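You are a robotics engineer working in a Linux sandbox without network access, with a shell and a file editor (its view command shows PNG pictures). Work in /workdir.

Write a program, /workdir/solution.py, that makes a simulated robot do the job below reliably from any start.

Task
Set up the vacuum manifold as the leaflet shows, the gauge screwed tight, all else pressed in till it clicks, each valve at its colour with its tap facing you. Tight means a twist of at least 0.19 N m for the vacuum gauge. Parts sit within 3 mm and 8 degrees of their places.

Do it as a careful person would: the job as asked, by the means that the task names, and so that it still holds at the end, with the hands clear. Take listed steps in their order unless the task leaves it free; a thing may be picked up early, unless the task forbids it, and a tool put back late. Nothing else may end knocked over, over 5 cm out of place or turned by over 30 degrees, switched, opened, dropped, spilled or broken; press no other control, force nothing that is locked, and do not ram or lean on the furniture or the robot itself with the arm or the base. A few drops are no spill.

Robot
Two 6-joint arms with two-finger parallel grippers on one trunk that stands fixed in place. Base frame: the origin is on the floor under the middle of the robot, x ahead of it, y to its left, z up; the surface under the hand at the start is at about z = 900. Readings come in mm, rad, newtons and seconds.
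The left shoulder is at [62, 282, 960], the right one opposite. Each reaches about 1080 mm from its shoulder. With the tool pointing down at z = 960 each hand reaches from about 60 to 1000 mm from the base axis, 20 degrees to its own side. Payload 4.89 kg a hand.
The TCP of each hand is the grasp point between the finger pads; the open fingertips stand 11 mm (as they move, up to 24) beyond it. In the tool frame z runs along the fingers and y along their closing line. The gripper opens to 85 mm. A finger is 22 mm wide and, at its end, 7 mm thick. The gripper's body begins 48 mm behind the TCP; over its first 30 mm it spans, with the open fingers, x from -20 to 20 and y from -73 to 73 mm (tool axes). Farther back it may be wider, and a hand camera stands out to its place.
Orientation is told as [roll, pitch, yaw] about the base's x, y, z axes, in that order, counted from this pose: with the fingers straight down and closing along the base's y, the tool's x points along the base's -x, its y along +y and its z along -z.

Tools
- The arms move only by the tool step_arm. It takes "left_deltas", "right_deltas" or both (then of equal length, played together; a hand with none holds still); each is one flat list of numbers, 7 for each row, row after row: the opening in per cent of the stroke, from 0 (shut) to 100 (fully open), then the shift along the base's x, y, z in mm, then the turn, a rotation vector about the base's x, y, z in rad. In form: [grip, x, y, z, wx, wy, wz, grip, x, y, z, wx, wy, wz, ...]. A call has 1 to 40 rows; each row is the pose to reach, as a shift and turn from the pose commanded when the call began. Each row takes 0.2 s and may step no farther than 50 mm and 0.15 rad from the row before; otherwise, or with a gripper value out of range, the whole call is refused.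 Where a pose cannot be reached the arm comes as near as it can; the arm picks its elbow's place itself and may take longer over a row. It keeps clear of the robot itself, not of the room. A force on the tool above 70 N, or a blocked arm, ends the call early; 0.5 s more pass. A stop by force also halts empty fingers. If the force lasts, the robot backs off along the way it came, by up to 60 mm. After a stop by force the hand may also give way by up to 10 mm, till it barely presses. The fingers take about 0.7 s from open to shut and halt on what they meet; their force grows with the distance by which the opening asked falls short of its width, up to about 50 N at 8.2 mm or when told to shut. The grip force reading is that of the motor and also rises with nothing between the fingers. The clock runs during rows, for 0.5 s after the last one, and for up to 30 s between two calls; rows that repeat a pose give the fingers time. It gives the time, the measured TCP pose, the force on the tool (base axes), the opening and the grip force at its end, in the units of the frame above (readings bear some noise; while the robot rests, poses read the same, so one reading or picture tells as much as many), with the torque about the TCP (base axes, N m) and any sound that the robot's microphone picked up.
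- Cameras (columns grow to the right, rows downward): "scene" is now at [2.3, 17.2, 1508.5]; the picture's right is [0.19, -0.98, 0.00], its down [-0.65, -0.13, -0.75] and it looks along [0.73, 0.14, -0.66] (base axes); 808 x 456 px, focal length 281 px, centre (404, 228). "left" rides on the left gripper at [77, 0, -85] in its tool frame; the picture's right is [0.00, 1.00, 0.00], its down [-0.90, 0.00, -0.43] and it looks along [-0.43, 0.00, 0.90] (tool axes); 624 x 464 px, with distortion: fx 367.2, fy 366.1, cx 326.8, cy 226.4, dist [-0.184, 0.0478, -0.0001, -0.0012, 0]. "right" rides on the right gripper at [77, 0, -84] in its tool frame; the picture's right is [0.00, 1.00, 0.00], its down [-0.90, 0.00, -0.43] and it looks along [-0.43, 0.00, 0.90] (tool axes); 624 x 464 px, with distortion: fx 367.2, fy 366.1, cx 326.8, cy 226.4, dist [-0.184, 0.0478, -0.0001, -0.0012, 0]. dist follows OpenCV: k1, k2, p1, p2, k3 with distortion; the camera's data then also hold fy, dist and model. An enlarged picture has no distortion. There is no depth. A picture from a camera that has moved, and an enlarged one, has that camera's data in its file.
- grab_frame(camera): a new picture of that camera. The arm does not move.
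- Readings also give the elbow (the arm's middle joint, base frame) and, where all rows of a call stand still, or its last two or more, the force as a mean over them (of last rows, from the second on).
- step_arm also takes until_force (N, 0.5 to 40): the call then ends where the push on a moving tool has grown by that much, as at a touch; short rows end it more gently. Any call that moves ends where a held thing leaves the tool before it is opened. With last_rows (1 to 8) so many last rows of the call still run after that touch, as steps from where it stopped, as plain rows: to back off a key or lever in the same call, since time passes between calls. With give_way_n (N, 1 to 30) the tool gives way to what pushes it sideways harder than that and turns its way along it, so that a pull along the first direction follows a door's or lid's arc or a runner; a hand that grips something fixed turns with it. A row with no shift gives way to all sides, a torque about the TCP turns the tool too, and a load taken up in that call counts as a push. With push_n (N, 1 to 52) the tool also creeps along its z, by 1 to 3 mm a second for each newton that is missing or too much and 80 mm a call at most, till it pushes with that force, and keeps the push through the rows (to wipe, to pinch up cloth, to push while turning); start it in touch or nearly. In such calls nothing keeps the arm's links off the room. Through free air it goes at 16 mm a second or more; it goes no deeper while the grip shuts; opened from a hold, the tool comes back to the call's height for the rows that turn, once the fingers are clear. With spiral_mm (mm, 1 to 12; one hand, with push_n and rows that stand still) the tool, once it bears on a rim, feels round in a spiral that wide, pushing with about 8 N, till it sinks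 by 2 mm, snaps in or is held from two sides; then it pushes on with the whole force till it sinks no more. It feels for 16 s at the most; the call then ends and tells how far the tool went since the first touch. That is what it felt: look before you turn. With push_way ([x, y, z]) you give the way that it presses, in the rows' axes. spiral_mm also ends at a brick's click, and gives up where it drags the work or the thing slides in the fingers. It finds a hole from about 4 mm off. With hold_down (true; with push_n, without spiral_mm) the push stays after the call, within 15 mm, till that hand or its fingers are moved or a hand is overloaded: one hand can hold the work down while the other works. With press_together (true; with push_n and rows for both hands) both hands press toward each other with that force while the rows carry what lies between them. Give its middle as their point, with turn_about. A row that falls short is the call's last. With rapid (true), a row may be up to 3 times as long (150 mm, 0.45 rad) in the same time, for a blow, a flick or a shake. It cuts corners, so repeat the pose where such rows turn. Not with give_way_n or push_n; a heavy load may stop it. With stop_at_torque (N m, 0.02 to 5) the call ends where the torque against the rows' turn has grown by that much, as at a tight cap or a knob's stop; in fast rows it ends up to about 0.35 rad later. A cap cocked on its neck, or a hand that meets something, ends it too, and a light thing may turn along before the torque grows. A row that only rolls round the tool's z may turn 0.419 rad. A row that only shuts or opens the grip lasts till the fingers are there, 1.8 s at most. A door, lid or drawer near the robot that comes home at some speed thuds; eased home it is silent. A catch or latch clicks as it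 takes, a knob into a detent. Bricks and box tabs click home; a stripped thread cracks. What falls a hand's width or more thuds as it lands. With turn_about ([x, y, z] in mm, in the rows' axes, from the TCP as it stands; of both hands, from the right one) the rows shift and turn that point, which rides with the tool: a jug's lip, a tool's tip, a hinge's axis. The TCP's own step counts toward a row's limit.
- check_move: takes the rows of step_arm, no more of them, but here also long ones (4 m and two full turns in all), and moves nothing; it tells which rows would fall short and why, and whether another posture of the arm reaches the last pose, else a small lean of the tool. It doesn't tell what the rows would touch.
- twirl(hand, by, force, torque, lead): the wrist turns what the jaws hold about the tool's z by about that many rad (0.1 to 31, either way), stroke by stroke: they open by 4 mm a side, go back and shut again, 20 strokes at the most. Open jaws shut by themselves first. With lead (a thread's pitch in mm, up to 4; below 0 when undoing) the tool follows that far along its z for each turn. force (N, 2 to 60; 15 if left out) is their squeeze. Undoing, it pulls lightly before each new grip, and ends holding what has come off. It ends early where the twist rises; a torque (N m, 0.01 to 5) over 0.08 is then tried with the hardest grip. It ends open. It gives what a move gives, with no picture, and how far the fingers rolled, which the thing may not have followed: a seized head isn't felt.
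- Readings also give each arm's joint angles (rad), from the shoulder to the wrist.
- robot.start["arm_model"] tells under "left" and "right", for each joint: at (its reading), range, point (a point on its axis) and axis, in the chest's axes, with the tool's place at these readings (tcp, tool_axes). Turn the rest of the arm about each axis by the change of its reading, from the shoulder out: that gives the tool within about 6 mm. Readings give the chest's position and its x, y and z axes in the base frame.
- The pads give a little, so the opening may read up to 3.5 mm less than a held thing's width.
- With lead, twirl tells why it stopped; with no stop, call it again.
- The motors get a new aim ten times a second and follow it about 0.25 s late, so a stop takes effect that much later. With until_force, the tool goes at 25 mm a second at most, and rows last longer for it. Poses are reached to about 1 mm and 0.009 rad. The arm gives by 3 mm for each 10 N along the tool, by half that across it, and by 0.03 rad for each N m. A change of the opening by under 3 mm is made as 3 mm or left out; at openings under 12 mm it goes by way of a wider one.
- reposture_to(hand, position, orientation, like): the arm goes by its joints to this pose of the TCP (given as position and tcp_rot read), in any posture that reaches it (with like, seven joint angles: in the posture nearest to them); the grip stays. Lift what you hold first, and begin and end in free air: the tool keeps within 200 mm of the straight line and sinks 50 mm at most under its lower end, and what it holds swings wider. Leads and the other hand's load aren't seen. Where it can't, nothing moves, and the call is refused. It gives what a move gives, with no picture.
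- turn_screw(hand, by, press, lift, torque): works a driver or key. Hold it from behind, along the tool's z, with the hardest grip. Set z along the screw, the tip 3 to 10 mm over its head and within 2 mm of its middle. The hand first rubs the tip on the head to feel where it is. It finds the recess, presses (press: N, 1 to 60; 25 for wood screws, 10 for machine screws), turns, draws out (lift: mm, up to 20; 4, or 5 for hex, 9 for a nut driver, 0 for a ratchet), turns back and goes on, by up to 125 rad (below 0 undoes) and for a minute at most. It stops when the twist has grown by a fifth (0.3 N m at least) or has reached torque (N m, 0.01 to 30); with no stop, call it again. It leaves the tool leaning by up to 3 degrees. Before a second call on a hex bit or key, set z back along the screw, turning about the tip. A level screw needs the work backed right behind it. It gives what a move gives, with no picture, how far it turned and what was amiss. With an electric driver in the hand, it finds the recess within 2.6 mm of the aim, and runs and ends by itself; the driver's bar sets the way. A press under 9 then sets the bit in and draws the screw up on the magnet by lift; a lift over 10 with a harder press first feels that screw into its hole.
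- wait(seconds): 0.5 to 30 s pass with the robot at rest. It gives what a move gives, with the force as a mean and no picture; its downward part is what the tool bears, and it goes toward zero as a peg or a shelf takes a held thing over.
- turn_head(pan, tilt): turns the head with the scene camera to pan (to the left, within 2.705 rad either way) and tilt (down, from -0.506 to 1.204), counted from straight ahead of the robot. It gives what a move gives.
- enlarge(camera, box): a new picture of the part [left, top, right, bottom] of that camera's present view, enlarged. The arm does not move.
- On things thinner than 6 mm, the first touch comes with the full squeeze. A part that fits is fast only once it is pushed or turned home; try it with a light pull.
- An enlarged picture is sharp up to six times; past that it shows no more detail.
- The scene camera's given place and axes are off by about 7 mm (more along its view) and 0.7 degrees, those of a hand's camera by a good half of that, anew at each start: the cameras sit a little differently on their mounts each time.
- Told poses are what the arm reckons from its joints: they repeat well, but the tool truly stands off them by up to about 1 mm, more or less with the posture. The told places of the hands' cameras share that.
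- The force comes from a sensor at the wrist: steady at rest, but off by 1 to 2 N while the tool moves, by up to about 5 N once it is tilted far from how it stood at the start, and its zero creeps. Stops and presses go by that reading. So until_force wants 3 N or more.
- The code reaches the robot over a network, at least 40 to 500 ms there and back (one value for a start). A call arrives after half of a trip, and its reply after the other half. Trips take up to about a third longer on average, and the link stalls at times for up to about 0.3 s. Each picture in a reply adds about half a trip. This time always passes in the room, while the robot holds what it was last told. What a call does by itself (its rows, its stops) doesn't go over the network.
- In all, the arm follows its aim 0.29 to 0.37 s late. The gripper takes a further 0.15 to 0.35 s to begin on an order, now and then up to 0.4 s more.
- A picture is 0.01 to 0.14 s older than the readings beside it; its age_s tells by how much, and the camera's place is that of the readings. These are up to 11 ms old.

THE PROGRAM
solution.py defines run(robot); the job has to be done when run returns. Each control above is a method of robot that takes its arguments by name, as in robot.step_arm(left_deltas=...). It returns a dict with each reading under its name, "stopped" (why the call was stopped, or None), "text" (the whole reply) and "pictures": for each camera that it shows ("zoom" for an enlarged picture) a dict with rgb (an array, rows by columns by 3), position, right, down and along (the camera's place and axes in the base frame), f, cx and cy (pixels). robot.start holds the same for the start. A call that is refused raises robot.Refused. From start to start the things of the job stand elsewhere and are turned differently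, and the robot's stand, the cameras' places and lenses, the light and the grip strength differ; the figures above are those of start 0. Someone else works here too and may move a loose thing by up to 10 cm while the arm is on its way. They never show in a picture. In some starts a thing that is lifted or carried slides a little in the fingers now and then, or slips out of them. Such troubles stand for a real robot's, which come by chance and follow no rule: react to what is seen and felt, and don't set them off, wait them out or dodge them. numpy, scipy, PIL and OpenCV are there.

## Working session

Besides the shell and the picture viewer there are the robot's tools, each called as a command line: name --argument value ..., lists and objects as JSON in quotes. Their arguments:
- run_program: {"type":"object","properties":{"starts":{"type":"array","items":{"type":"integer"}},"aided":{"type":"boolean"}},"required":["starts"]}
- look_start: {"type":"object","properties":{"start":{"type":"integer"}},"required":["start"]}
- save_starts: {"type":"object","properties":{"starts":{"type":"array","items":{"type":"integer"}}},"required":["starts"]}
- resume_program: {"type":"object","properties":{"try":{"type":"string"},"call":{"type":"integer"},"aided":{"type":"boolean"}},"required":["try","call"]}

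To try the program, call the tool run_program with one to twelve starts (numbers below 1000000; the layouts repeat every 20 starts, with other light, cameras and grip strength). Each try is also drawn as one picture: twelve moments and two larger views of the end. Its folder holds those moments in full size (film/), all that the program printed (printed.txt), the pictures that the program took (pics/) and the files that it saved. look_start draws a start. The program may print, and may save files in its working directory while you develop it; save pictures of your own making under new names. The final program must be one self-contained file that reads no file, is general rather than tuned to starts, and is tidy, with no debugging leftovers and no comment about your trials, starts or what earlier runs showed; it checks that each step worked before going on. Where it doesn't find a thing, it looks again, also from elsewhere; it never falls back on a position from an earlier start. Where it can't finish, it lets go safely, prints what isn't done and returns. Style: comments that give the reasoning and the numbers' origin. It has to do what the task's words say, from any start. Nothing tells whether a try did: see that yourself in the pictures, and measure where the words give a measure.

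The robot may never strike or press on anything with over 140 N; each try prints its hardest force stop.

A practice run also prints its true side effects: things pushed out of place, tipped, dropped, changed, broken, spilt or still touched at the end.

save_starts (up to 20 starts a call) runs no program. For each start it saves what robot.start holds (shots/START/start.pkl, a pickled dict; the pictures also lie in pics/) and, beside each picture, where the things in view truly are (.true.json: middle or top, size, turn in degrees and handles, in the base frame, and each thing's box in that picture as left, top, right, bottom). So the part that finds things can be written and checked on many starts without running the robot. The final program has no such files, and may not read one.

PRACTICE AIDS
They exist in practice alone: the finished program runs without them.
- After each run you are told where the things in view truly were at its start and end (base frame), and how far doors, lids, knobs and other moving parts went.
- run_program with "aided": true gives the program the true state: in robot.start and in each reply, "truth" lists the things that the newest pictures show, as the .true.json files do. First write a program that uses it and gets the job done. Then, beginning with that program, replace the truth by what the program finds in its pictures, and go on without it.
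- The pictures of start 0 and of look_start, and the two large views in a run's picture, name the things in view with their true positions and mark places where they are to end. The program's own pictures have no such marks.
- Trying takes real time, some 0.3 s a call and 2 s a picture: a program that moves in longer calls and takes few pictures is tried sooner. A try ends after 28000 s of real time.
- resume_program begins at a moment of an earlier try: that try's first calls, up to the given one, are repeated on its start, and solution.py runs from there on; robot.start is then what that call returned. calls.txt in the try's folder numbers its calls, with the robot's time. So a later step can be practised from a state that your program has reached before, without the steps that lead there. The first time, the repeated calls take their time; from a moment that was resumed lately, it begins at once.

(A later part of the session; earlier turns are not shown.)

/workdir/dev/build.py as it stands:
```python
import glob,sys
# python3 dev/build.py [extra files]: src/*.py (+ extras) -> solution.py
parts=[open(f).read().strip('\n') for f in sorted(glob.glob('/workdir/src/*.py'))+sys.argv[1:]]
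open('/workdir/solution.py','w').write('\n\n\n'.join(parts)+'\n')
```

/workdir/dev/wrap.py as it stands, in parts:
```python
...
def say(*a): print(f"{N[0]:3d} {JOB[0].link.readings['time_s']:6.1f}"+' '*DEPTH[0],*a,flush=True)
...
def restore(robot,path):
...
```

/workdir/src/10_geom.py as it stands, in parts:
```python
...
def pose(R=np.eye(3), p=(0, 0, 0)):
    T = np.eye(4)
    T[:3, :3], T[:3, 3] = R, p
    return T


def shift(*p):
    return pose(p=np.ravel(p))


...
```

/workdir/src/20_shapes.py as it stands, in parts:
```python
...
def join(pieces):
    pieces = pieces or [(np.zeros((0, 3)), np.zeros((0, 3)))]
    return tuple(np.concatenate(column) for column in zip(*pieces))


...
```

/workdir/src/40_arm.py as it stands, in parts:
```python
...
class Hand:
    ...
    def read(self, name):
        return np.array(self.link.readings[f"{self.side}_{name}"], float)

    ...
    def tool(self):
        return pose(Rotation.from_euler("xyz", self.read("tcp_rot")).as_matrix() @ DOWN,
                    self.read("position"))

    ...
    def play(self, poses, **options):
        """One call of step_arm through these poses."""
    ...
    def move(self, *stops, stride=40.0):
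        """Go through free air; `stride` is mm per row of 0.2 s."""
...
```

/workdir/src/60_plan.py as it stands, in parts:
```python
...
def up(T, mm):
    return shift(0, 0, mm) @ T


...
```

```bash
cd /workdir && cut -c1-170 $(ls -d runs/* | tail -1)/log.txt | grep -v "^  File\|^    "
```

```text
 97  317.8 fit_part the stopper in port 6 stopper 
 97  317.8  fetch stopper
 97  317.8   seek stopper
 97  317.8     grasp right None 0.0s
 97  317.8     grasp left c3.54 w26.8 lean0 yaw-94 [634.56 509.69 929.61] 1.0s
 97  317.8     grasp right None 2.0s
 97  317.8   pick left stopper  
 97  317.8      grasp left c3.54 w26.8 lean0 yaw-94 [634.56 509.69 929.61] 1.0s
100  327.8      spot 0.61 sto[636 513 911]t89
100  327.8      grasp left c2.78 w26.8 lean0 yaw-94 [634.87 507.05 929.5 ] 0.7s
104  339.2      shut left 21.3 49.7 [ 0.3 -0.8  1.4]
105  341.9   lay_down left
111  358.7      spot 0.59 sto[432   5 907]t90
111  358.7   pick right stopper  
111  358.7      grasp right c0.75 w5.6 lean0 yaw86 [433.13  21.47 925.89] 0.0s
115  370.9      spot 0.67 sto[432   5 907]t89
115  370.9      grasp right c0.60 w5.6 lean0 yaw85 [433.4   21.84 925.81] 0.0s
119  381.6      shut right 5.7 47.4 [0.  0.2 0.2]
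120  384.4   hand_over
123  392.0      fit check_load stopper 0.67 [ 526.97   22.38 1069.66] d [ 0.62 -0.09  0.21] [ 0.3 -0.2  0.2]
123  392.0      load w5.7 [12.95  0.03 18.65] axis [ 1.   -0.   -0.02] tap [-0. -1.  0.]
127  405.4      shut left 13.5 49.6 [ 0.4 -0.2  0.8]
129  409.8  line_up left 
133  419.2     fit check_load stopper 0.73 [610.34  45.27 984.62] d [0.09 0.78 1.78] [-2.4 -0.  -0. ]
133  419.2     load w13.5 [-0.38  0.01 31.22] axis [ 0.04 -0.   -1.  ] tap [ 0. -1.  0.]
134  419.2     fit check_manifold manifold 0.80 [610.88 144.3  963.76] d [-0.17 -0.25 -0.38] [-0.   0.  -0.1]
134  419.2    home [609.76  43.34 994.9 ]
134  419.2  enter left  
136  426.6     . step_arm left stopped in row 15 (left hand): touch; the commanded pose now lies on the ro [] [609.7, 43.5, 997.0] [-0.2, -1.3, 2.0]
136  426.6    entered [-0.06  0.16  2.1 ]
136  426.6  press_home left
138  429.5     . step_arm left  ['heard: snap'] [609.7, 43.7, 995.7] [-2.4, 1.3, 13.7]
142  435.6    fit check_manifold manifold 0.56 [611.1  144.4  963.92] d [0.22 0.1  0.16] [-0.  0.  0.]
143  435.6    fit check_seat stopper 0.67 [610.24  44.74 963.61] d [ 0.04  0.34 -0.29] [0.4 0.2 0.2]
143  435.6 fit_part the valve in port 1 red valve 
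143  435.6  fetch red valve
143  435.6   seek red valve
143  435.6     grasp right None 0.1s
143  435.6     grasp left c2.10 w7 lean1 yaw-49 [657.   312.9  945.61] 0.4s
143  435.6     grasp right None 3.8s
143  435.6   pick left red valve  
143  435.6      grasp left c2.10 w7 lean1 yaw-49 [657.   312.9  945.61] 0.4s
146  446.8      spot 0.75 red[664 303 912]t93
146  446.8      grasp left c2.12 w7 lean3 yaw-51 [657.62 312.77 946.84] 0.4s
150  457.0      shut left 7.3 49.2 [-0.5 -0.6  1. ]
151  459.7   lay_down left
157  475.5      spot 0.64 red[433   1 908]t92
157  475.5   pick right red valve  
157  475.5      grasp right c0.77 w5.6 lean0 yaw-95 [430.66 -23.16 927.39] 0.0s
161  489.3      spot 0.64 red[433   1 907]t91
161  489.3      grasp right c0.60 w5.6 lean0 yaw-95 [430.88 -23.36 926.57] 0.0s
165  501.3      shut right 5.7 46.8 [0.1 0.1 0.8]
166  504.0   hand_over
168  507.0      fit check_load red valve 0.73 [ 527.21   23.17 1069.19] d [-0.6   0.02 -0.3 ] [-0.3  0.8  0.8]
168  507.0      load w5.7 [12.03  0.1  19.51] axis [1.   0.   0.03] tap [ 0.01 -0.96 -0.28]
172  520.1      shut left 13.5 50.2 [-0.8  0.3  1.3]
174  524.2  line_up left 
178  533.8     fit check_load red valve 0.63 [611.89 243.51 981.8 ] d [ 0.1  -1.12 -0.82] [ 0.3 -0.   0.6]
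178  533.8     load w13.5 [-0.32  0.1  43.77] axis [-0. -0. -1.] tap [-0.27 -0.96  0.  ]
179  533.8     fit check_manifold manifold 0.80 [611.27 144.31 964.15] d [ 0.17 -0.1   0.23] [-0.  0. -0.]
179  533.8    home [ 612.11  244.81 1007.85]
179  533.8  enter left  
181  540.2     . step_arm left stopped in row 10 (left hand): touch; the commanded pose now lies on the ro [] [612.4, 244.6, 1014.8] [-0.2, -0.9, 0.8]
184  546.5     . step_arm left stopped in row 9 (left hand): touch; the commanded pose now lies on the row [] [612.2, 246.5, 1015.1] [-0.8, -1.4, 1.1]
187  553.0     . step_arm left stopped in row 9 (left hand): touch; the commanded pose now lies on the row [] [612.1, 243.0, 1015.3] [0.0, -1.2, 1.4]
190  559.5     . step_arm left stopped in row 9 (left hand): touch; the commanded pose now lies on the row [] [613.3, 245.2, 1015.4] [0.2, -1.0, 0.6]
193  565.9     . step_arm left stopped in row 9 (left hand): touch; the commanded pose now lies on the row [] [611.4, 245.8, 1015.1] [0.2, -1.6, 0.4]
196  572.4     . step_arm left stopped in row 9 (left hand): touch; the commanded pose now lies on the row [] [613.0, 243.6, 1014.9] [-0.4, -0.9, 1.2]
199  579.1     . step_arm left stopped in row 10 (left hand): touch; the commanded pose now lies on the ro [] [610.7, 245.1, 1015.0] [0.3, -1.4, 0.6]
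202  585.3     . step_arm left stopped in row 8 (left hand): touch; the commanded pose now lies on the row [] [611.6, 241.8, 1016.5] [-0.9, -1.2, 0.2]
205  591.4     . step_arm left stopped in row 9 (left hand): touch; the commanded pose now lies on the row [] [613.3, 242.9, 1015.9] [-0.3, -0.9, 0.6]
208  597.5     . step_arm left stopped in row 8 (left hand): touch; the commanded pose now lies on the row [] [613.9, 244.1, 1016.0] [0.3, -1.1, -0.1]
211  603.5     . step_arm left stopped in row 8 (left hand): touch; the commanded pose now lies on the row [] [614.3, 246.3, 1016.7] [-0.2, -0.5, 0.5]
214  609.5     . step_arm left stopped in row 8 (left hand): touch; the commanded pose now lies on the row [] [613.1, 246.5, 1016.2] [0.1, -0.9, 0.4]
217  615.6     . step_arm left stopped in row 8 (left hand): touch; the commanded pose now lies on the row [] [610.7, 247.8, 1016.5] [0.5, -1.0, 1.1]
220  621.8     . step_arm left stopped in row 9 (left hand): touch; the commanded pose now lies on the row [] [610.2, 245.3, 1016.0] [0.1, -0.5, 0.6]
223  627.8     . step_arm left stopped in row 8 (left hand): touch; the commanded pose now lies on the row [] [609.4, 244.1, 1016.7] [0.1, -0.9, 0.6]
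224  629.6   !! the red valve didn't find its hole
Traceback (most recent call last):
<run_path>.Trouble: the red valve didn't find its hole
```

```bash
cd /workdir && ls runs | head -12; for r in runs/00[3-9]*; do echo "== $r"; grep -c . $r/printed.txt; done; cat dev/e4.py | head -60
```

```text
002_start0
003_start0
004_start0
005_start0
005_start5
006_start0
007_start0
008_start0
009_start0
010_start20
010_start21
010_start22
== runs/003_start0
23
== runs/004_start0
27
== runs/005_start0
0
== runs/005_start5
0
== runs/006_start0
57
== runs/007_start0
63
== runs/008_start0
13
== runs/009_start0
28
def tipz(w): return 11+math.sqrt(57.5**2-(37-(85.3-w)/2)**2)-44
def tr(b,name):
    r=b.call('grab_frame',camera='scene')
    print('   TRUTH',[(t['name'],t['centre'],t['yaw'],t['tilt']) for t in r['truth'] if any(n in t['name'] for n in name)])
def go(b,h,p,R=None,**k):
    b.move(h,p,R,hold=1,**k); return b.move(h,p,R,hold=1)
def run(robot):
    b=B(robot)
    T={t['name']:np.array(t['centre']) for t in robot.start['truth']}
    M=T['vacuum manifold']+[4,37,30]; G=T['vacuum gauge']
    b.move('left',[500,450,1200])
    h='right'; R=rpy(0,0,0)
    go(b,h,[G[0],G[1],1040],R,grip=75)
    go(b,h,[G[0],G[1],975.5],R)
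    b.note(b.move(h,grip=0),h)
    b.note(b.move(h,[G[0],G[1],1040],step=10),h)
    b.pic(h)
    go(b,h,[M[0],M[1]-149,1040],R); go(b,h,[M[0],M[1]-149,1016],R)
    b.note(b.move(h,[M[0],M[1]-149,995],step=1,until_force=6),h)
    tr(b,['gauge','vacuum man'])
    for i in range(8):
        r=b.call('twirl',hand=h,by=6.28,force=20,torque=0.25,lead=1.0); b.note(r,h); 
        tr(b,['gauge','vacuum man'])
        if i==0: print(list(r.keys()))
        if 'twist' in r['text'] or 'torque' in r['text'].split('head pan')[-1]: break
    b.move(h,grip=85); b.move(h,[M[0],M[1]-149,1100]); b.move(h,[500,-300,1150])
    h='left'; V=T['yellow luer valve']+[4.5,0,0]; R=rpy(0,0,math.pi/2)
    go(b,h,[V[0],V[1],1020],R,grip=30); go(b,h,[V[0],V[1],952-13+tipz(14)],R)
    b.note(b.move(h,grip=0),h)
    b.note(b.move(h,[V[0],V[1],1040],step=5),h)
    b.pic(h,[327-80,220,327+80,340])
    P=M+[0,60,0]; z=964+32-13+tipz(14)
    go(b,h,[P[0],P[1],1040],R); go(b,h,[P[0],P[1],z+12],R)
    b.pic(h,[327-80,220,327+80,340])
    for f in (4,4,4,4,8,8,8):
        r=b.move(h,[P[0],P[1],z-12],step=1,until_force=f); b.note(r,h); b.note(b.call('wait',seconds=.5),h)
        if 'click' in r['text']: break
    tr(b,['yellow'])
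    b.pic(h,[327-80,220,327+80,340])
    b.note(b.move(h,grip=30),h); b.move(h,[P[0],P[1],1100]); b.move(h,[500,450,1200],R0)
    tr(b,['yellow'])
    h='right'; C=[t['centre'] for t in robot.start['truth'] if 'binding' in t['name']][0]; R=rpy(0,0,math.pi/2)
    go(b,h,[C[0],C[1],1050],R,grip=35); go(b,h,[C[0],C[1],977-22+tipz(17)],R)
    b.note(b.move(h,grip=0),h)
    b.note(b.move(h,[C[0],C[1],1060],step=5),h); b.move(h,[C[0],C[1],1110])
    b.pic(h,[327-110,170,327+110,340])
    z=996+60-22+tipz(17)
    go(b,h,[P[0],P[1],1110],R); go(b,h,[P[0],P[1],z+13],R)
    b.pic(h,[327-110,170,327+110,340]); b.pic('scene',[330,170,465,260])
    for f in (4,4,4,4,8,8,8):
        r=b.move(h,[P[0],P[1],z-12],step=1,until_force=f); b.note(r,h); b.note(b.call('wait',seconds=.5),h)
        if 'click' in r['text']: break
    b.note(b.move(h,grip=35),h); b.move(h,[P[0],P[1],1150])
    tr(b,['yellow','binding','vacuum'])
    b.pic('scene',[330,170,465,260])
```

```bash
cd /workdir && python3 dev/ov.py 016 168 178 179 143
```

```text
(no output)
```

View /workdir/v/a.png

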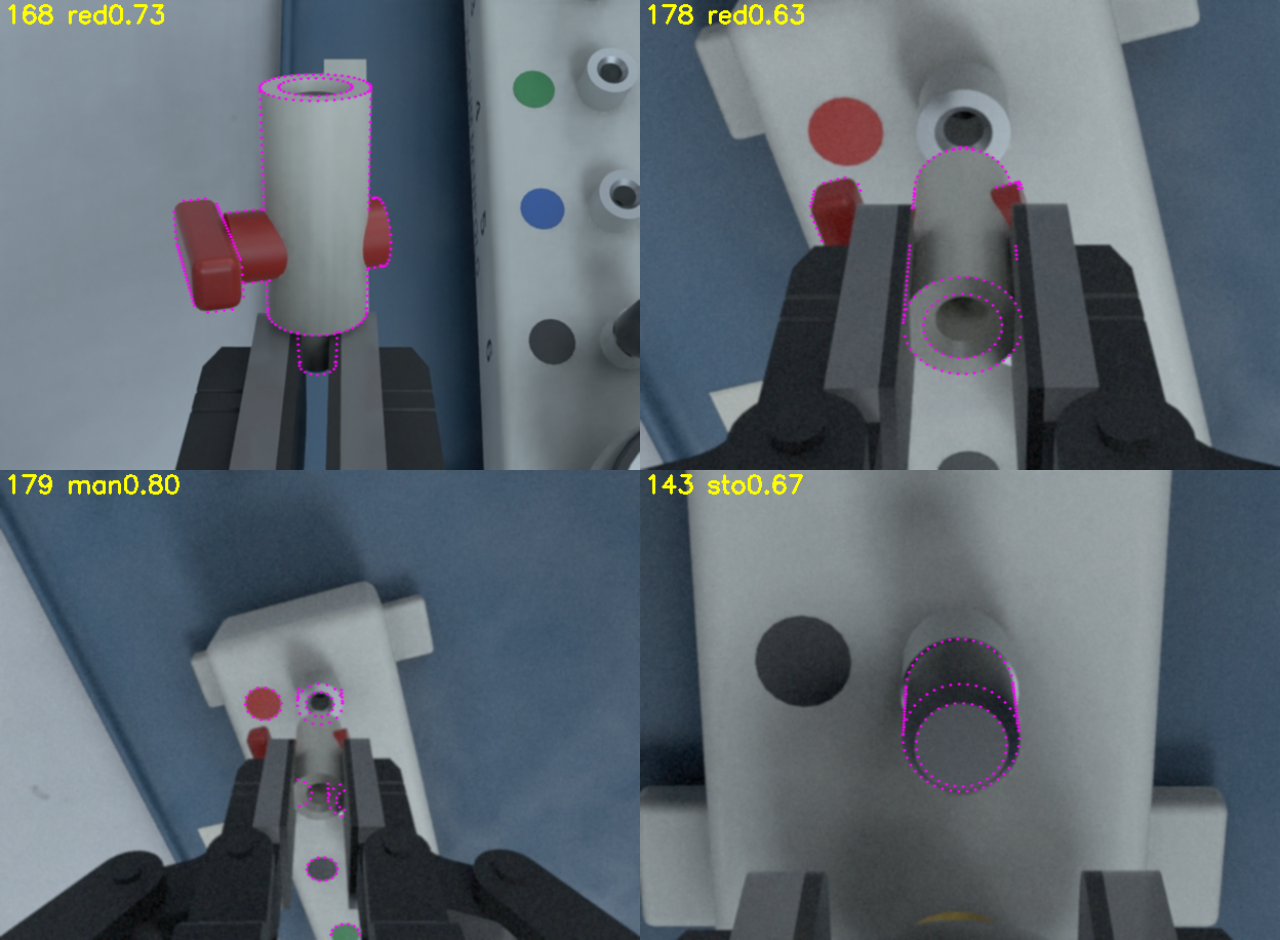

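```bash
cd /workdir && for r in 006 007 008 009; do echo == $r; cut -c1-190 runs/${r}_start0/printed.txt | grep -v "^ *$" | tail -42 | head -34; done | head -120
```

```text
== 006
step_arm STOPPED stopped in row 8 (left hand): the force on the tool changed by as much as was asked; the commanded pose now lies on the row's line, as far along as the tool got
t=166.4 left p=[611.7, 204.8, 1015.8] rot=[-0.007, 0.0, 1.578] F=[0.8, -0.5, 0.2] T=[0.07, 0.07, -0.01] w=13.5 gf=50.4 stopped in row 8 (left hand): the force on the tool changed by as much 
t=167.8 left p=[611.6, 204.8, 1015.9] rot=[-0.007, 0.0, 1.578] F=[0.4, -0.7, 1.0] T=[0.1, 0.04, -0.01] w=13.5 gf=49.9
step_arm STOPPED stopped in row 4 (left hand): the force on the tool changed by as much as was asked; the commanded pose now lies on the row's line, as far along as the tool got
t=169.8 left p=[611.2, 204.8, 1015.7] rot=[-0.007, 0.0, 1.578] F=[0.6, -0.9, 1.2] T=[0.11, 0.06, -0.01] w=13.5 gf=49.6 stopped in row 4 (left hand): the force on the tool changed by as much 
t=171.3 left p=[611.2, 204.8, 1015.8] rot=[-0.007, 0.0, 1.578] F=[0.7, -0.6, 1.1] T=[0.1, 0.07, -0.01] w=13.5 gf=49.7
step_arm STOPPED stopped in row 4 (left hand): the force on the tool changed by as much as was asked; the commanded pose now lies on the row's line, as far along as the tool got
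t=173.1 left p=[611.2, 204.7, 1015.7] rot=[-0.007, 0.0, 1.578] F=[0.6, -1.0, 1.3] T=[0.13, 0.04, 0.0] w=13.5 gf=49.6 stopped in row 4 (left hand): the force on the tool changed by as much as
t=174.6 left p=[611.2, 204.7, 1015.9] rot=[-0.007, 0.0, 1.578] F=[0.6, -1.0, 1.3] T=[0.14, 0.08, -0.01] w=13.5 gf=50.1
step_arm STOPPED stopped in row 4 (left hand): the force on the tool changed by as much as was asked; the commanded pose now lies on the row's line, as far along as the tool got
t=176.4 left p=[611.2, 204.7, 1015.8] rot=[-0.007, 0.0, 1.578] F=[0.7, -1.2, 1.2] T=[0.16, 0.05, 0.0] w=13.5 gf=50.0 stopped in row 4 (left hand): the force on the tool changed by as much as
t=178.0 left p=[611.2, 204.7, 1015.9] rot=[-0.007, 0.0, 1.578] F=[0.4, -0.6, 1.2] T=[0.09, 0.06, -0.01] w=13.5 gf=50.1
step_arm STOPPED stopped in row 7 (left hand): the force on the tool changed by as much as was asked; the commanded pose now lies on the row's line, as far along as the tool got
t=180.4 left p=[611.4, 204.5, 1014.8] rot=[-0.007, 0.0, 1.578] F=[0.7, -1.1, 1.2] T=[0.15, 0.0, -0.02] w=13.5 gf=50.1 stopped in row 7 (left hand): the force on the tool changed by as much a
t=181.9 left p=[611.3, 204.5, 1015.0] rot=[-0.007, 0.0, 1.578] F=[0.4, -0.9, 1.3] T=[0.13, -0.01, -0.02] w=13.5 gf=49.9
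step_arm STOPPED stopped in row 6 (left hand): the force on the tool changed by as much as was asked; the commanded pose now lies on the row's line, as far along as the tool got
t=183.9 left p=[611.4, 204.5, 1014.9] rot=[-0.007, 0.0, 1.578] F=[0.7, -0.9, 1.6] T=[0.12, 0.04, -0.01] w=13.5 gf=49.6 stopped in row 6 (left hand): the force on the tool changed by as much 
t=185.6 left p=[611.3, 204.5, 1014.9] rot=[-0.007, 0.0, 1.578] F=[0.6, -1.3, 1.4] T=[0.18, 0.07, -0.01] w=13.5 gf=49.6
step_arm STOPPED stopped in row 6 (left hand): the force on the tool changed by as much as was asked; the commanded pose now lies on the row's line, as far along as the tool got
t=187.8 left p=[611.2, 204.4, 1014.6] rot=[-0.009, -0.002, 1.578] F=[0.4, -1.1, 1.4] T=[0.16, -0.04, -0.01] w=13.5 gf=49.6 stopped in row 6 (left hand): the force on the tool changed by as m
t=189.3 left p=[611.2, 204.4, 1014.6] rot=[-0.007, -0.002, 1.578] F=[0.1, -0.9, 1.2] T=[0.14, -0.06, -0.01] w=13.5 gf=49.6
   TRUTH [('yellow luer valve', [607.0, 203.0, 983.0], -76.0, 1)]
t=192.6 left p=[610.6, 204.8, 1014.1] rot=[-0.007, -0.002, 1.578] F=[-0.5, -1.2, 0.8] T=[0.18, -0.06, 0.0] w=25.2 gf=0.0
   TRUTH [('yellow luer valve', [537.0, 183.0, 917.0], -63.0, 90)]
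t=208.5 right p=[622.5, -139.2, 980.0] rot=[-0.003, 0.0, 1.571] F=[-1.2, 0.5, 0.5] T=[-0.06, -0.16, 0.0] w=17.9 gf=49.7
t=212.9 right p=[622.2, -140.0, 1059.5] rot=[-0.003, 0.0, 1.571] F=[-0.3, -0.9, -0.4] T=[0.13, -0.03, -0.01] w=17.9 gf=49.4
t=230.2 right p=[610.8, 204.7, 1047.2] rot=[0.005, 0.002, 1.571] F=[-0.3, -0.3, 0.5] T=[0.05, -0.04, 0.02] w=17.9 gf=49.9
t=231.7 right p=[610.8, 204.7, 1047.2] rot=[0.005, 0.002, 1.571] F=[-0.4, -0.3, 0.6] T=[0.05, -0.05, 0.02] w=17.9 gf=50.0
t=233.0 right p=[610.7, 205.0, 1046.2] rot=[0.005, 0.002, 1.571] F=[0.1, -0.3, 0.1] T=[0.05, 0.03, 0.02] w=17.9 gf=49.4
t=234.5 right p=[610.7, 204.9, 1046.1] rot=[0.005, 0.002, 1.571] F=[0.1, -0.5, 0.1] T=[0.08, 0.02, 0.02] w=17.9 gf=49.9
t=235.8 right p=[610.7, 204.9, 1046.1] rot=[0.005, 0.002, 1.571] F=[0.1, -0.7, 0.0] T=[0.1, 0.03, 0.02] w=17.9 gf=50.1
t=237.4 right p=[610.7, 204.9, 1046.1] rot=[0.005, 0.002, 1.571] F=[0.1, -0.6, 0.0] T=[0.09, 0.03, 0.02] w=17.9 gf=49.6
t=238.7 right p=[610.7, 204.9, 1046.1] rot=[0.005, 0.002, 1.571] F=[-0.1, -0.3, 0.1] T=[0.06, 0.0, 0.02] w=17.9 gf=50.3
t=240.2 right p=[610.7, 204.9, 1046.1] rot=[0.005, 0.002, 1.571] F=[0.2, -0.3, 0.0] T=[0.05, 0.03, 0.02] w=17.9 gf=49.8
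== 007
t=204.7 left p=[611.3, 204.4, 1011.3] rot=[-0.003, -0.003, 1.332] F=[-3.4, -1.2, 30.3] T=[0.05, 0.22, -0.03] w=13.5 gf=49.6
t=206.4 left p=[611.4, 204.4, 1011.2] rot=[-0.003, -0.003, 1.332] F=[-3.8, -1.0, 32.5] T=[0.04, 0.25, -0.02] w=13.5 gf=49.9
t=208.2 left p=[611.4, 204.4, 1007.1] rot=[-0.003, -0.001, 1.332] F=[-4.1, -0.7, 27.7] T=[0.07, 0.11, -0.01] w=13.3 gf=49.7 heard: snap
t=209.9 left p=[611.4, 204.3, 1007.1] rot=[-0.002, -0.003, 1.332] F=[-5.4, 1.3, 30.1] T=[0.08, 0.1, -0.02] w=13.3 gf=50.2
t=211.6 left p=[611.4, 204.4, 1007.1] rot=[-0.002, -0.005, 1.332] F=[-5.6, 1.5, 32.1] T=[0.1, 0.15, -0.01] w=13.3 gf=49.7
t=213.2 left p=[611.4, 204.4, 1007.0] rot=[-0.003, -0.005, 1.332] F=[-5.8, 1.5, 34.2] T=[0.13, 0.17, -0.02] w=13.3 gf=49.7
t=215.1 left p=[611.5, 204.4, 1007.0] rot=[-0.003, -0.005, 1.332] F=[-6.2, 1.7, 36.6] T=[0.12, 0.17, -0.03] w=13.3 gf=49.2
   TRUTH [('yellow luer valve', [607.0, 204.0, 975.0], -87.0, 0)]
t=219.9 left p=[611.5, 204.4, 1006.9] rot=[-0.001, -0.005, 1.333] F=[0.1, -1.2, 0.9] T=[0.18, 0.02, 0.0] w=25.2 gf=0.0
   TRUTH [('yellow luer valve', [607.0, 204.0, 976.0], -87.0, 0)]
t=235.6 right p=[622.1, -140.4, 979.8] rot=[0.002, -0.003, 1.569] F=[-0.3, 0.1, 0.0] T=[-0.02, -0.03, 0.02] w=17.9 gf=50.1
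t=240.1 right p=[621.4, -139.7, 1059.3] rot=[0.003, -0.003, 1.569] F=[0.0, 0.5, -0.9] T=[-0.06, 0.02, -0.01] w=17.9 gf=49.7
t=252.3 right p=[611.0, 205.1, 1068.0] rot=[0.003, 0.003, 1.569] F=[-0.1, -0.1, -0.3] T=[0.02, -0.01, 0.02] w=17.9 gf=49.7
t=253.9 right p=[610.7, 205.0, 1067.0] rot=[0.003, 0.003, 1.569] F=[-0.8, -1.0, -0.1] T=[0.14, -0.12, 0.01] w=17.9 gf=49.8
t=255.6 right p=[610.8, 205.1, 1065.8] rot=[0.003, 0.003, 1.569] F=[-0.4, -0.5, 0.1] T=[0.07, -0.06, 0.02] w=17.9 gf=50.1
t=257.4 right p=[611.0, 204.9, 1065.1] rot=[0.002, 0.005, 1.569] F=[0.8, -0.5, 0.6] T=[0.0, 0.02, 0.0] w=17.9 gf=49.6
t=259.1 right p=[611.0, 205.0, 1063.8] rot=[0.003, 0.003, 1.569] F=[0.7, 0.1, 0.3] T=[-0.03, 0.07, 0.01] w=17.9 gf=49.8
t=260.8 right p=[611.0, 204.9, 1063.0] rot=[0.003, 0.003, 1.569] F=[0.8, 0.3, 0.2] T=[-0.06, 0.12, 0.02] w=17.9 gf=50.2
t=262.6 right p=[611.0, 204.9, 1061.9] rot=[0.003, 0.003, 1.569] F=[0.4, 0.0, -0.4] T=[-0.03, 0.03, 0.02] w=17.9 gf=49.6
t=264.4 right p=[611.1, 204.9, 1061.0] rot=[0.003, 0.003, 1.569] F=[-0.2, 0.1, 0.1] T=[-0.02, -0.04, 0.01] w=17.9 gf=50.1
t=266.2 right p=[611.2, 205.0, 1060.1] rot=[0.003, 0.003, 1.569] F=[0.0, 0.3, 0.9] T=[-0.04, -0.02, 0.01] w=17.9 gf=49.0
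t=267.9 right p=[611.2, 205.0, 1060.0] rot=[0.002, 0.003, 1.569] F=[-0.1, 0.1, 3.0] T=[-0.01, -0.04, 0.01] w=17.9 gf=49.9
t=269.6 right p=[611.1, 204.9, 1060.0] rot=[0.002, 0.003, 1.569] F=[0.1, 0.2, 4.5] T=[-0.02, -0.02, 0.01] w=17.9 gf=49.7
t=271.3 right p=[611.1, 204.8, 1060.0] rot=[0.002, 0.002, 1.569] F=[0.2, -0.2, 6.0] T=[0.04, -0.01, 0.01] w=17.9 gf=50.1
t=273.0 right p=[610.9, 205.3, 1059.9] rot=[0.0, 0.004, 1.569] F=[0.5, -1.0, 8.9] T=[-0.02, -0.05, 0.01] w=17.9 gf=50.1
t=274.8 right p=[610.9, 205.1, 1059.9] rot=[0.0, 0.002, 1.569] F=[0.2, 0.0, 8.3] T=[-0.02, -0.05, 0.0] w=17.9 gf=49.9
t=276.5 right p=[610.8, 204.9, 1059.8] rot=[-0.002, 0.002, 1.569] F=[0.3, 0.0, 9.7] T=[0.01, -0.06, 0.01] w=17.9 gf=49.9
t=278.1 right p=[610.4, 204.4, 1059.5] rot=[-0.002, 0.0, 1.569] F=[0.5, 0.2, 11.9] T=[0.02, -0.05, 0.01] w=17.9 gf=50.0
t=279.8 right p=[611.1, 204.8, 1058.9] rot=[-0.002, 0.003, 1.569] F=[-0.3, -2.0, 11.9] T=[0.03, -0.11, 0.02] w=17.9 gf=49.9 heard: snap
t=281.5 right p=[611.0, 204.4, 1058.9] rot=[-0.002, 0.002, 1.569] F=[0.1, -0.8, 13.6] T=[0.08, -0.09, 0.01] w=17.9 gf=49.8
t=283.3 right p=[610.8, 204.6, 1058.9] rot=[-0.003, 0.002, 1.567] F=[0.3, -1.7, 15.2] T=[0.04, -0.13, 0.02] w=17.9 gf=50.4
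t=285.0 right p=[610.7, 204.7, 1058.9] rot=[-0.005, 0.003, 1.567] F=[0.3, -1.9, 17.2] T=[0.0, -0.15, 0.02] w=17.9 gf=50.0
t=286.6 right p=[610.7, 204.4, 1058.8] rot=[-0.006, 0.0, 1.569] F=[0.1, -0.8, 19.0] T=[0.02, -0.07, 0.02] w=17.9 gf=50.3
t=288.4 right p=[610.6, 204.6, 1058.8] rot=[-0.007, 0.002, 1.567] F=[0.3, -1.4, 20.6] T=[-0.06, -0.09, 0.01] w=17.9 gf=49.5
== 008
-0.24 0 0 [ 610.5  204.6 1018.2] [610.6, 204.5, 1015.6] [0.2, -0.7, 1.3] None False True
-0.24 -1 0 [ 609.6  204.2 1018.7] [609.8, 204.3, 1015.5] [0.4, -0.9, 1.8] None False True
-0.24 -2 0 [ 608.6  204.1 1018.8] [609.1, 204.0, 1015.7] [0.2, -0.6, 1.0] None False True
-0.24 -3 0 [ 608.   204.6 1018.8] [608.0, 204.8, 1016.5] [-0.4, -0.3, 1.5] None False True
-0.24 1 0 [ 612.5  204.5 1018.7] [612.5, 204.5, 1015.7] [-0.3, -0.5, 1.8] None False True
-0.24 -1 1 [ 609.4  204.8 1019.9] [609.8, 205.2, 1015.3] [0.6, -0.9, 0.3] None False True
-0.24 -1 2 [ 609.5  206.9 1018.8] [609.7, 206.9, 1016.7] [-0.2, -1.0, 0.2] None False True
-0.24 -1 -1 [ 609.8  203.6 1019.3] [610.1, 203.6, 1015.8] [0.3, -1.0, 1.6] None False True
-0.24 -1 -2 [ 609.3  202.4 1019.6] [609.4, 202.6, 1016.1] [0.1, -0.7, 0.8] None False True
0.3 0 0 [ 611.2  204.  1019.3] [611.7, 203.9, 1015.4] [-0.1, -1.1, 1.2] None False True
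0.3 -1 0 [ 610.   204.9 1018.6] [609.5, 204.5, 1015.6] [0.1, -1.3, 1.3] None False True
0.3 -2 0 [ 608.3  204.5 1018.8] [608.4, 204.5, 1016.3] [0.5, -1.3, 0.6] None False True
[('yellow luer valve', [604.0, 202.0, 988.0], -58.0, 1)]
== 009
rim -5 0 [ 606.   205.  1019.2] 165.8
t=168.0 left p=[606.2, 205.0, 1016.4] rot=[0.0, 0.0, 1.325] F=[-4.1, 0.1, 19.6] T=[0.19, 0.1, -0.02] w=13.5 gf=49.9
   out [606.3, 205.0, 1016.4] 13.5 ]
push8 0 0 [ 610.9  204.6 1017.3] 172.0
t=175.1 left p=[611.0, 204.5, 1015.0] rot=[0.003, -0.007, 1.333] F=[-0.5, -0.3, 8.2] T=[0.08, 0.06, -0.02] w=13.5 gf=49.8
   out [610.9, 204.4, 1021.4] 13.5 ]
give 0 0 [ 610.8  204.4 1019. ] 178.9
t=183.1 left p=[611.3, 204.0, 1014.4] rot=[-0.005, -0.002, 1.333] F=[-1.6, -0.5, 9.3] T=[0.14, 0.06, -0.01] w=13.5 gf=49.6
   out [610.4, 204.1, 1020.0] 13.5 ]
give 1 1 [ 612.4  205.3 1019.2] 187.0
t=191.1 left p=[613.1, 205.3, 1015.5] rot=[0.014, 0.002, 1.325] F=[-1.1, 0.4, 8.1] T=[0.04, 0.02, -0.01] w=13.5 gf=49.6
   out [612.4, 205.5, 1020.6] 13.5 ]
spiral 0 0 [ 611.3  204.5 1019.6] 194.9
step_arm STOPPED stopped in row 3 (left hand): it sank and bears again, or is held from two sides; the commanded pose is now the measured one
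t=202.5 left p=[608.3, 204.0, 1015.0] rot=[-0.019, -0.01, 1.337] F=[-2.0, -1.6, 3.8] T=[0.07, 0.1, -0.01] w=13.3 gf=49.8 the left tool went since the first touch: [-3.3, -0.5, 0.6] stopped i
   out [608.8, 204.3, 1023.3] 12.7 ]
spiral 1 -1 [ 612.5  203.7 1019.1] 206.4
step_arm STOPPED stopped in row 3 (left hand): it sank and bears again, or is held from two sides; the commanded pose is now the measured one
t=214.3 left p=[606.7, 201.7, 1014.9] rot=[-0.019, -0.012, 1.33] F=[-1.2, -1.0, 2.1] T=[0.1, 0.17, -0.02] w=13.3 gf=49.8 the left tool went since the first touch: [-5.5, -2.0, -1.2] stopped 
   out [607.0, 202.0, 1023.3] 12.7 ]
spiral -2 1.5 [ 609.4  206.1 1020.1] 218.3
step_arm STOPPED stopped in row 3 (left hand): it sank and bears again, or is held from two sides; the commanded pose is now the measured one
t=230.0 left p=[607.5, 201.5, 1014.5] rot=[-0.007, -0.012, 1.341] F=[-2.1, -1.0, 2.3] T=[0.1, 0.12, 0.0] w=12.7 gf=50.1 the left tool went since the first touch: [-2.0, -4.4, -2.0] stopped i
   out [607.8, 201.8, 1023.6] 12.7 ]
spiral 0 0 [ 610.6  204.5 1019.5] 233.9
t=251.9 left p=[609.0, 202.7, 1012.3] rot=[0.012, 0.005, 1.325] F=[-5.5, -3.7, 10.0] T=[-0.06, 0.3, 0.0] w=12.7 gf=49.6 the left tool went since the first touch: [-1.6, -1.9, -4.3]
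   out [611.2, 204.2, 1019.4] 12.7 ]
[('yellow luer valve', [607.0, 204.0, 987.0], -81.0, 5)]
```

```bash
cd /workdir && cut -c1-150 runs/007_start0/printed.txt | head -22; sed -n 1,55p dev/e5.py | cut -c1-170; cut -c1-150 runs/013_start0/log.txt | grep -v "\. step_arm" | head -30
```

```text
t=168.7 left p=[611.5, 204.7, 1018.3] rot=[0.005, -0.007, 1.334] F=[-0.3, -0.9, 0.4] T=[0.13, -0.05, -0.01] w=13.5 gf=49.5
t=170.4 left p=[611.5, 204.7, 1017.3] rot=[0.005, -0.007, 1.334] F=[0.0, -1.4, 0.5] T=[0.21, 0.01, 0.0] w=13.5 gf=50.8
t=172.2 left p=[611.4, 204.7, 1016.4] rot=[0.005, -0.007, 1.334] F=[0.3, -0.5, 0.6] T=[0.08, 0.05, -0.01] w=13.5 gf=49.8
t=173.8 left p=[611.5, 204.7, 1016.1] rot=[0.005, -0.007, 1.334] F=[0.2, -0.3, 3.3] T=[0.04, 0.02, -0.01] w=13.5 gf=49.6
t=175.6 left p=[611.8, 204.6, 1015.5] rot=[0.005, -0.007, 1.334] F=[0.0, -0.7, 4.6] T=[0.12, 0.02, -0.01] w=13.5 gf=50.4
t=177.4 left p=[611.9, 204.6, 1015.0] rot=[0.005, -0.007, 1.334] F=[-0.3, -1.0, 6.9] T=[0.16, 0.03, 0.0] w=13.5 gf=49.4
t=179.0 left p=[611.6, 204.7, 1015.0] rot=[0.005, -0.007, 1.334] F=[-0.8, -1.1, 7.5] T=[0.19, 0.01, 0.0] w=13.5 gf=49.9
t=180.8 left p=[611.7, 204.7, 1014.6] rot=[0.005, -0.007, 1.334] F=[-1.0, -0.9, 8.5] T=[0.19, 0.0, -0.01] w=13.5 gf=49.4
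t=182.4 left p=[611.8, 204.6, 1014.5] rot=[0.003, -0.007, 1.334] F=[-1.7, -1.1, 11.2] T=[0.22, 0.03, 0.0] w=13.5 gf=50.0
t=184.1 left p=[611.9, 204.5, 1014.4] rot=[0.005, -0.007, 1.334] F=[-2.3, -0.9, 13.7] T=[0.22, 0.05, -0.01] w=13.5 gf=49.8
t=185.8 left p=[612.0, 204.5, 1014.4] rot=[0.005, -0.007, 1.334] F=[-2.2, -0.8, 13.3] T=[0.19, 0.07, 0.0] w=13.5 gf=50.1
t=187.5 left p=[611.5, 204.0, 1013.5] rot=[0.005, -0.005, 1.334] F=[-2.9, -1.4, 15.0] T=[0.14, 0.11, 0.0] w=13.5 gf=49.8
t=189.2 left p=[611.2, 204.3, 1012.9] rot=[0.0, -0.002, 1.333] F=[-2.2, -1.8, 16.3] T=[0.04, 0.15, -0.01] w=13.5 gf=50.0
t=190.9 left p=[611.2, 204.3, 1012.9] rot=[0.0, -0.002, 1.333] F=[-2.0, -1.3, 16.3] T=[-0.04, 0.16, -0.02] w=13.5 gf=49.4
t=192.5 left p=[611.1, 204.4, 1012.8] rot=[-0.002, -0.002, 1.333] F=[-2.2, -1.7, 19.8] T=[0.02, 0.17, -0.01] w=13.5 gf=50.1
t=194.2 left p=[611.2, 204.1, 1012.5] rot=[0.0, -0.005, 1.334] F=[-2.9, 0.4, 21.7] T=[0.09, 0.19, -0.01] w=13.5 gf=50.0
t=195.9 left p=[611.2, 204.3, 1012.5] rot=[-0.002, -0.004, 1.334] F=[-2.3, -1.4, 22.1] T=[0.06, 0.21, -0.01] w=13.5 gf=49.9
t=197.6 left p=[611.2, 204.0, 1012.1] rot=[-0.002, -0.004, 1.334] F=[-2.6, -1.2, 23.8] T=[0.0, 0.18, -0.02] w=13.5 gf=49.5
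t=199.3 left p=[611.2, 204.1, 1011.8] rot=[-0.003, -0.003, 1.332] F=[-2.9, -1.3, 25.6] T=[0.02, 0.17, -0.02] w=13.5 gf=49.7
t=201.1 left p=[611.3, 204.1, 1011.6] rot=[-0.003, -0.003, 1.332] F=[-3.2, -1.2, 27.7] T=[0.02, 0.2, -0.02] w=13.5 gf=49.4
t=202.9 left p=[611.3, 204.4, 1011.4] rot=[-0.003, -0.003, 1.332] F=[-3.1, -1.1, 29.8] T=[0.02, 0.24, -0.01] w=13.5 gf=49.8
t=204.7 left p=[611.3, 204.4, 1011.3] rot=[-0.003, -0.003, 1.332] F=[-3.4, -1.2, 30.3] T=[0.05, 0.22, -0.03] w=13.5 gf=49.6
def tipz(w): return 11+math.sqrt(57.5**2-(37-(85.3-w)/2)**2)-44
def tr(b,name):
    r=b.call('grab_frame',camera='scene')
    print('   TRUTH',[(t['name'],t['centre'],t['yaw'],t['tilt']) for t in r['truth'] if any(n in t['name'] for n in name)])
def go(b,h,p,R=None,**k):
    b.move(h,p,R,hold=1,**k); return b.move(h,p,R,hold=1)
def press(b,h,n):
    for i in range(n):
        r=b.call('step_arm',**{h+'_deltas':[0,0,0,-1.,0,0,0]*3}); b.note(r,h)
        if r[h+'_wrist_force'][2]>45: break
def run(robot):
    b=B(robot); b.grip['left']=0; b.grip['right']=100
    h='left'; P=np.array([611,204.6,964]); R=rpy(0,0,math.pi/2-0.24)
    go(b,h,[P[0],P[1],1019],R)
    press(b,h,28)
    tr(b,['yellow'])
    b.pic(h,[327-80,220,327+80,340])
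    b.call('step_arm',**{h+'_deltas':[0,0,0,10.,0,0,0]})
    b.note(b.move(h,grip=30),h); b.move(h,[P[0],P[1],1100]); b.move(h,[500,450,1200],R0)
    tr(b,['yellow'])
    h='right'; C=[622,-140]; R=rpy(0,0,math.pi/2)
    go(b,h,[C[0],C[1],1050],R,grip=35); go(b,h,[C[0],C[1],977-22+tipz(17)],R)
    b.note(b.move(h,grip=0),h)
    b.note(b.move(h,[C[0],C[1],1060],step=5),h); b.move(h,[C[0],C[1],1110])
    z=996+60-22+tipz(17)
    go(b,h,[P[0],P[1],1110],R); go(b,h,[P[0],P[1],z+11],R)
    b.pic(h,[327-110,170,327+110,340]); b.pic('scene',[330,170,465,260])
    press(b,h,28)
    b.call('step_arm',**{h+'_deltas':[0,0,0,10.,0,0,0]})
    b.note(b.move(h,grip=35),h); b.move(h,[P[0],P[1],1150])
    tr(b,['yellow','binding','vacuum'])
    b.pic('scene',[330,170,465,260])cut: runs/013_start0/log.txt: No such file or directory
```

```bash
cd /workdir && cat > dev/x4.py <<'EOF'
def main(robot):
    j=restore(robot,'/workdir/runs/016_start0/s143.pkl'); h=j.left; h.aim=h.tool; h.opening=0; j.right.aim=j.right.tool
    home=pose(h.aim[:3,:3],(612.11,244.81,1007.85)); say(list(robot.start.keys()))
    for dx,dy in ((0,0),(1.3,0),(0,1.3),(-1.3,0),(0,-1.3),(0,2.2)):
        H=shift(dx,dy,0)@home; h.move(up(H,12),stride=4); j.link.clicked=False; out=[]
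        for d in np.arange(8,-24,-2.5):
            r=h.play([up(H,d+1.2),up(H,d)]); out.append(f"{h.tool[2,3]-home[2,3]:.1f}:{h.read('wrist_force')[2]:.0f}")
            if j.link.clicked or h.read('wrist_force')[2]>48: break
        say((dx,dy),j.link.clicked,' '.join(out),h.tool[:2,3]-home[:2,3],h.read('wrist_force')); out=[]
        h.move(up(H,h.tool[2,3]-H[2,3]),stride=5)
        for d in np.arange(3,25,3):
            r=h.play([up(H,d-1.5),up(H,d)]); out.append(f"{h.tool[2,3]-home[2,3]:.1f}:{h.read('wrist_force')[2]:.0f}")
            if h.tool[2,3]-home[2,3]>10: break
        say('   pull',' '.join(out),h.width)
        if h.read('wrist_force')[2]<-3: h.move(up(H,0),stride=3); break
EOF
python3 dev/build.py dev/wrap.py dev/x4.py
```

```text
(no output)
```

resume_program --try "016_start0" --call 179

```text
start 0: the program ran to its end; ended at 710 s after 114 calls; force stops 0; side effects: vac stopper1 on the floor; picture: runs/017_start0/film.png
truly, at the start (base frame, mm): vacuum gauge middle [657.0, -248.0, 950.0], turned -90.0 degrees; luer stopper middle [635.0, 515.0, 911.0], turned 25.0 degrees; luer stopper middle [709.0, 73.0, 911.0], turned -106.0 degrees; red luer valve middle [661.0, 306.0, 912.0], turned -45.0 degrees; yellow luer valve middle [617.0, 465.0, 931.0], turned -90.0 degrees; green luer valve middle [687.0, 465.0, 931.0], turned -90.0 degrees; blue luer valve middle [557.0, 349.0, 912.0], turned 72.0 degrees; binding column middle [622.0, -140.0, 942.0], turned -90.0 degrees; binding column middle [622.0, -190.0, 942.0], turned -90.0 degrees; binding column middle [692.0, -140.0, 942.0], turned -90.0 degrees; binding column middle [692.0, -190.0, 942.0], turned -90.0 degrees; vacuum manifold middle [607.0, 108.0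, 934.0], turned -90.0 degrees; valve holder middle [657.0, 410.0, 912.0], turned -90.0 degrees; manifold tray middle [657.0, 110.0, 906.0], turned -90.0 degrees
truly, at the end (base frame, mm): vacuum gauge middle [609.0, -4.0, 977.0], turned -84.0 degrees; luer stopper middle [611.0, 165.0, 969.0], turned -103.0 degrees; red luer valve middle [438.0, 37.0, 908.0], turned 95.0 degrees; yellow luer valve middle [618.0, 465.0, 931.0], turned -90.0 degrees; green luer valve middle [688.0, 465.0, 931.0], turned -90.0 degrees; blue luer valve middle [557.0, 349.0, 912.0], turned 72.0 degrees; binding column middle [622.0, -140.0, 942.0], turned -90.0 degrees; binding column middle [622.0, -190.0, 942.0], turned -90.0 degrees; binding column middle [692.0, -140.0, 942.0], turned -90.0 degrees; binding column middle [692.0, -190.0, 942.0], turned -90.0 degrees; vacuum manifold middle [607.0, 108.0, 934.0], turned -91.0 degrees; manifold tray middle [657.0, 110.0, 906.0], turned -90.0 degrees; valve holder middle [657.0, 410.0, 912.0], turned -90.0 degrees; foil cap middle [1035.0, 285.0, 983.0], turned 89.0 degrees; beaker middle [1035.0, 285.0, 946.0], turned 89.0 degrees; column holder middle [657.0, -190.0, 921.0], turned -90.0 degrees
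truly, parts that move: rear unit fourth drawer slides from 0 (shut) to 300 (open) mm: 0 at the start, 0 to 0 on the way, 0 at the end

cpu 1
```

```bash
cd /workdir && cut -c1-400 $(ls -d runs/* | tail -1)/log.txt | grep -v "^  File\|^    "
```

```text
143  533.7 ['stopped', 'text', 'time_s', 'left_position', 'left_tcp_rot', 'left_wrist_force', 'left_torque', 'left_gripper_width', 'left_gripper_force', 'left_joint angles', 'left_elbow', 'right_position', 'right_tcp_rot', 'right_wrist_force', 'right_torque', 'right_gripper_width', 'right_gripper_force', 'right_joint angles', 'right_elbow', 'chest position', 'chest axes', 'head pan, tilt', '1.37 t
157  556.4 (0, 0) False 7.9:0 5.8:0 3.6:1 0.5:0 -1.6:0 -4.9:1 -6.9:1 -8.8:1 -11.6:0 -14.5:1 -16.6:1 -19.6:1 -19.9:4 [ 0.39 -0.21] [-0.8 -0.9  4.5]
162  564.0    pull 3.4:0 6.1:1 8.9:1 12.1:0 0.0
176  585.2 (1.3, 0) False 7.4:0 5.4:1 3.6:1 0.5:1 -1.5:1 -4.8:1 -6.8:1 -8.9:0 -11.8:1 -13.9:0 -17.1:1 -19.1:0 -19.8:5 [ 1.09 -0.11] [-1.5 -0.5  5.3]
181  592.9    pull 3.0:0 6.2:0 9.2:0 12.2:-0 0.0
195  614.4 (0, 1.3) False 7.9:1 5.9:0 3.0:0 0.9:1 -2.6:0 -4.5:0 -6.4:1 -9.5:1 -11.6:1 -14.6:1 -16.9:1 -19.6:1 -19.9:4 [0.39 1.69] [-1.3 -0.3  4.5]
200  622.4    pull 3.4:0 6.4:0 9.5:0 12.5:0 0.0
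214  643.4 (-1.3, 0) False 8.4:0 5.4:0 3.4:0 0.4:1 -1.5:1 -4.4:1 -6.6:0 -9.6:1 -11.8:1 -13.8:1 -16.6:1 -18.6:0 -19.9:4 [-1.61  0.09] [-0.9 -0.9  4.5]
219  651.1    pull 3.1:-0 6.1:0 8.9:0 11.9:0 0.0
233  672.6 (0, -1.3) False 8.1:0 5.9:0 2.9:0 0.9:1 -2.1:1 -4.2:0 -7.2:0 -9.2:1 -12.1:2 -14.1:0 -17.0:0 -19.2:0 -19.9:5 [ 0.09 -1.01] [-1.1 -0.7  5.4]
238  680.5    pull 3.0:-0 6.2:-0 9.4:0 12.4:-0 0.0
252  702.0 (0, 2.2) False 7.9:-0 5.9:0 2.9:1 0.9:1 -2.1:1 -3.9:1 -6.8:1 -9.6:0 -11.6:1 -14.5:0 -16.5:1 -19.6:1 -20.0:4 [0.09 2.19] [-0.8 -0.4  3.9]
257  709.8    pull 3.4:-0 6.4:-0 9.0:0 12.4:-0 0.0
```

```bash
cd /workdir && ls runs/017_start0 runs/017_start0/film; wc -l runs/01[567]_start0/calls.txt; sed -n '97,130p' runs/017_start0/calls.txt | tr '\n' ';'; echo; sed -n '97,130p' runs/016_start0/calls.txt | tr '\n' ';'; ls runs/017_start0/pics | wc -l; ls runs/016_start0/pics | wc -l
```

```text
runs/017_start0:
calls.txt
dbg.pkl
film
film.png
log.txt
pics
printed.txt
solution.py

runs/017_start0/film:
00_316s.png
01_334s.png
02_374s.png
03_397s.png
04_419s.png
05_470s.png
06_496s.png
07_552s.png
08_582s.png
09_614s.png
10_682s.png
11_710s.png
  103 runs/015_start0/calls.txt
  224 runs/016_start0/calls.txt
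  293 runs/017_start0/calls.txt
  620 total
97 317.8 s step_arm;98 325.3 s step_arm;99 327.8 s step_arm;100 328.3 s enlarge;101 331.7 s step_arm;102 334.4 s step_arm;103 337.3 s step_arm;104 339.2 s step_arm;105 341.9 s step_arm;106 346.7 s step_arm;107 350.5 s step_arm;108 354.4 s step_arm;109 356.5 s step_arm;110 358.9 s step_arm;111 359.5 s enlarge;112 364.4 s step_arm;113 368.4 s step_arm;114 371.1 s step_arm;115 371.6 s enlarge;116 374.1 s step_arm;117 376.8 s step_arm;118 379.5 s step_arm;119 381.4 s step_arm;120 384.2 s step_arm;121 389.8 s step_arm;122 391.8 s step_arm;123 392.3 s enlarge;124 396.8 s step_arm;125 399.3 s step_arm;126 403.1 s step_arm;127 405.2 s step_arm;128 407.3 s step_arm;129 409.6 s step_arm;130 414.0 s step_arm;
97 317.8 s step_arm;98 325.3 s step_arm;99 327.8 s step_arm;100 328.3 s enlarge;101 331.7 s step_arm;102 334.4 s step_arm;103 337.3 s step_arm;104 339.2 s step_arm;105 341.9 s step_arm;106 346.7 s step_arm;107 350.5 s step_arm;108 354.4 s step_arm;109 356.3 s step_arm;110 358.7 s step_arm;111 359.3 s enlarge;112 364.2 s step_arm;113 368.2 s step_arm;114 370.9 s step_arm;115 371.4 s enlarge;116 373.9 s step_arm;117 376.6 s step_arm;118 379.3 s step_arm;119 381.6 s step_arm;120 384.4 s step_arm;121 389.9 s step_arm;122 392.0 s step_arm;123 392.5 s enlarge;124 397.0 s step_arm;125 399.5 s step_arm;126 403.4 s step_arm;127 405.4 s step_arm;128 407.5 s step_arm;129 409.8 s step_arm;130 414.2 s step_arm;2
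28
```

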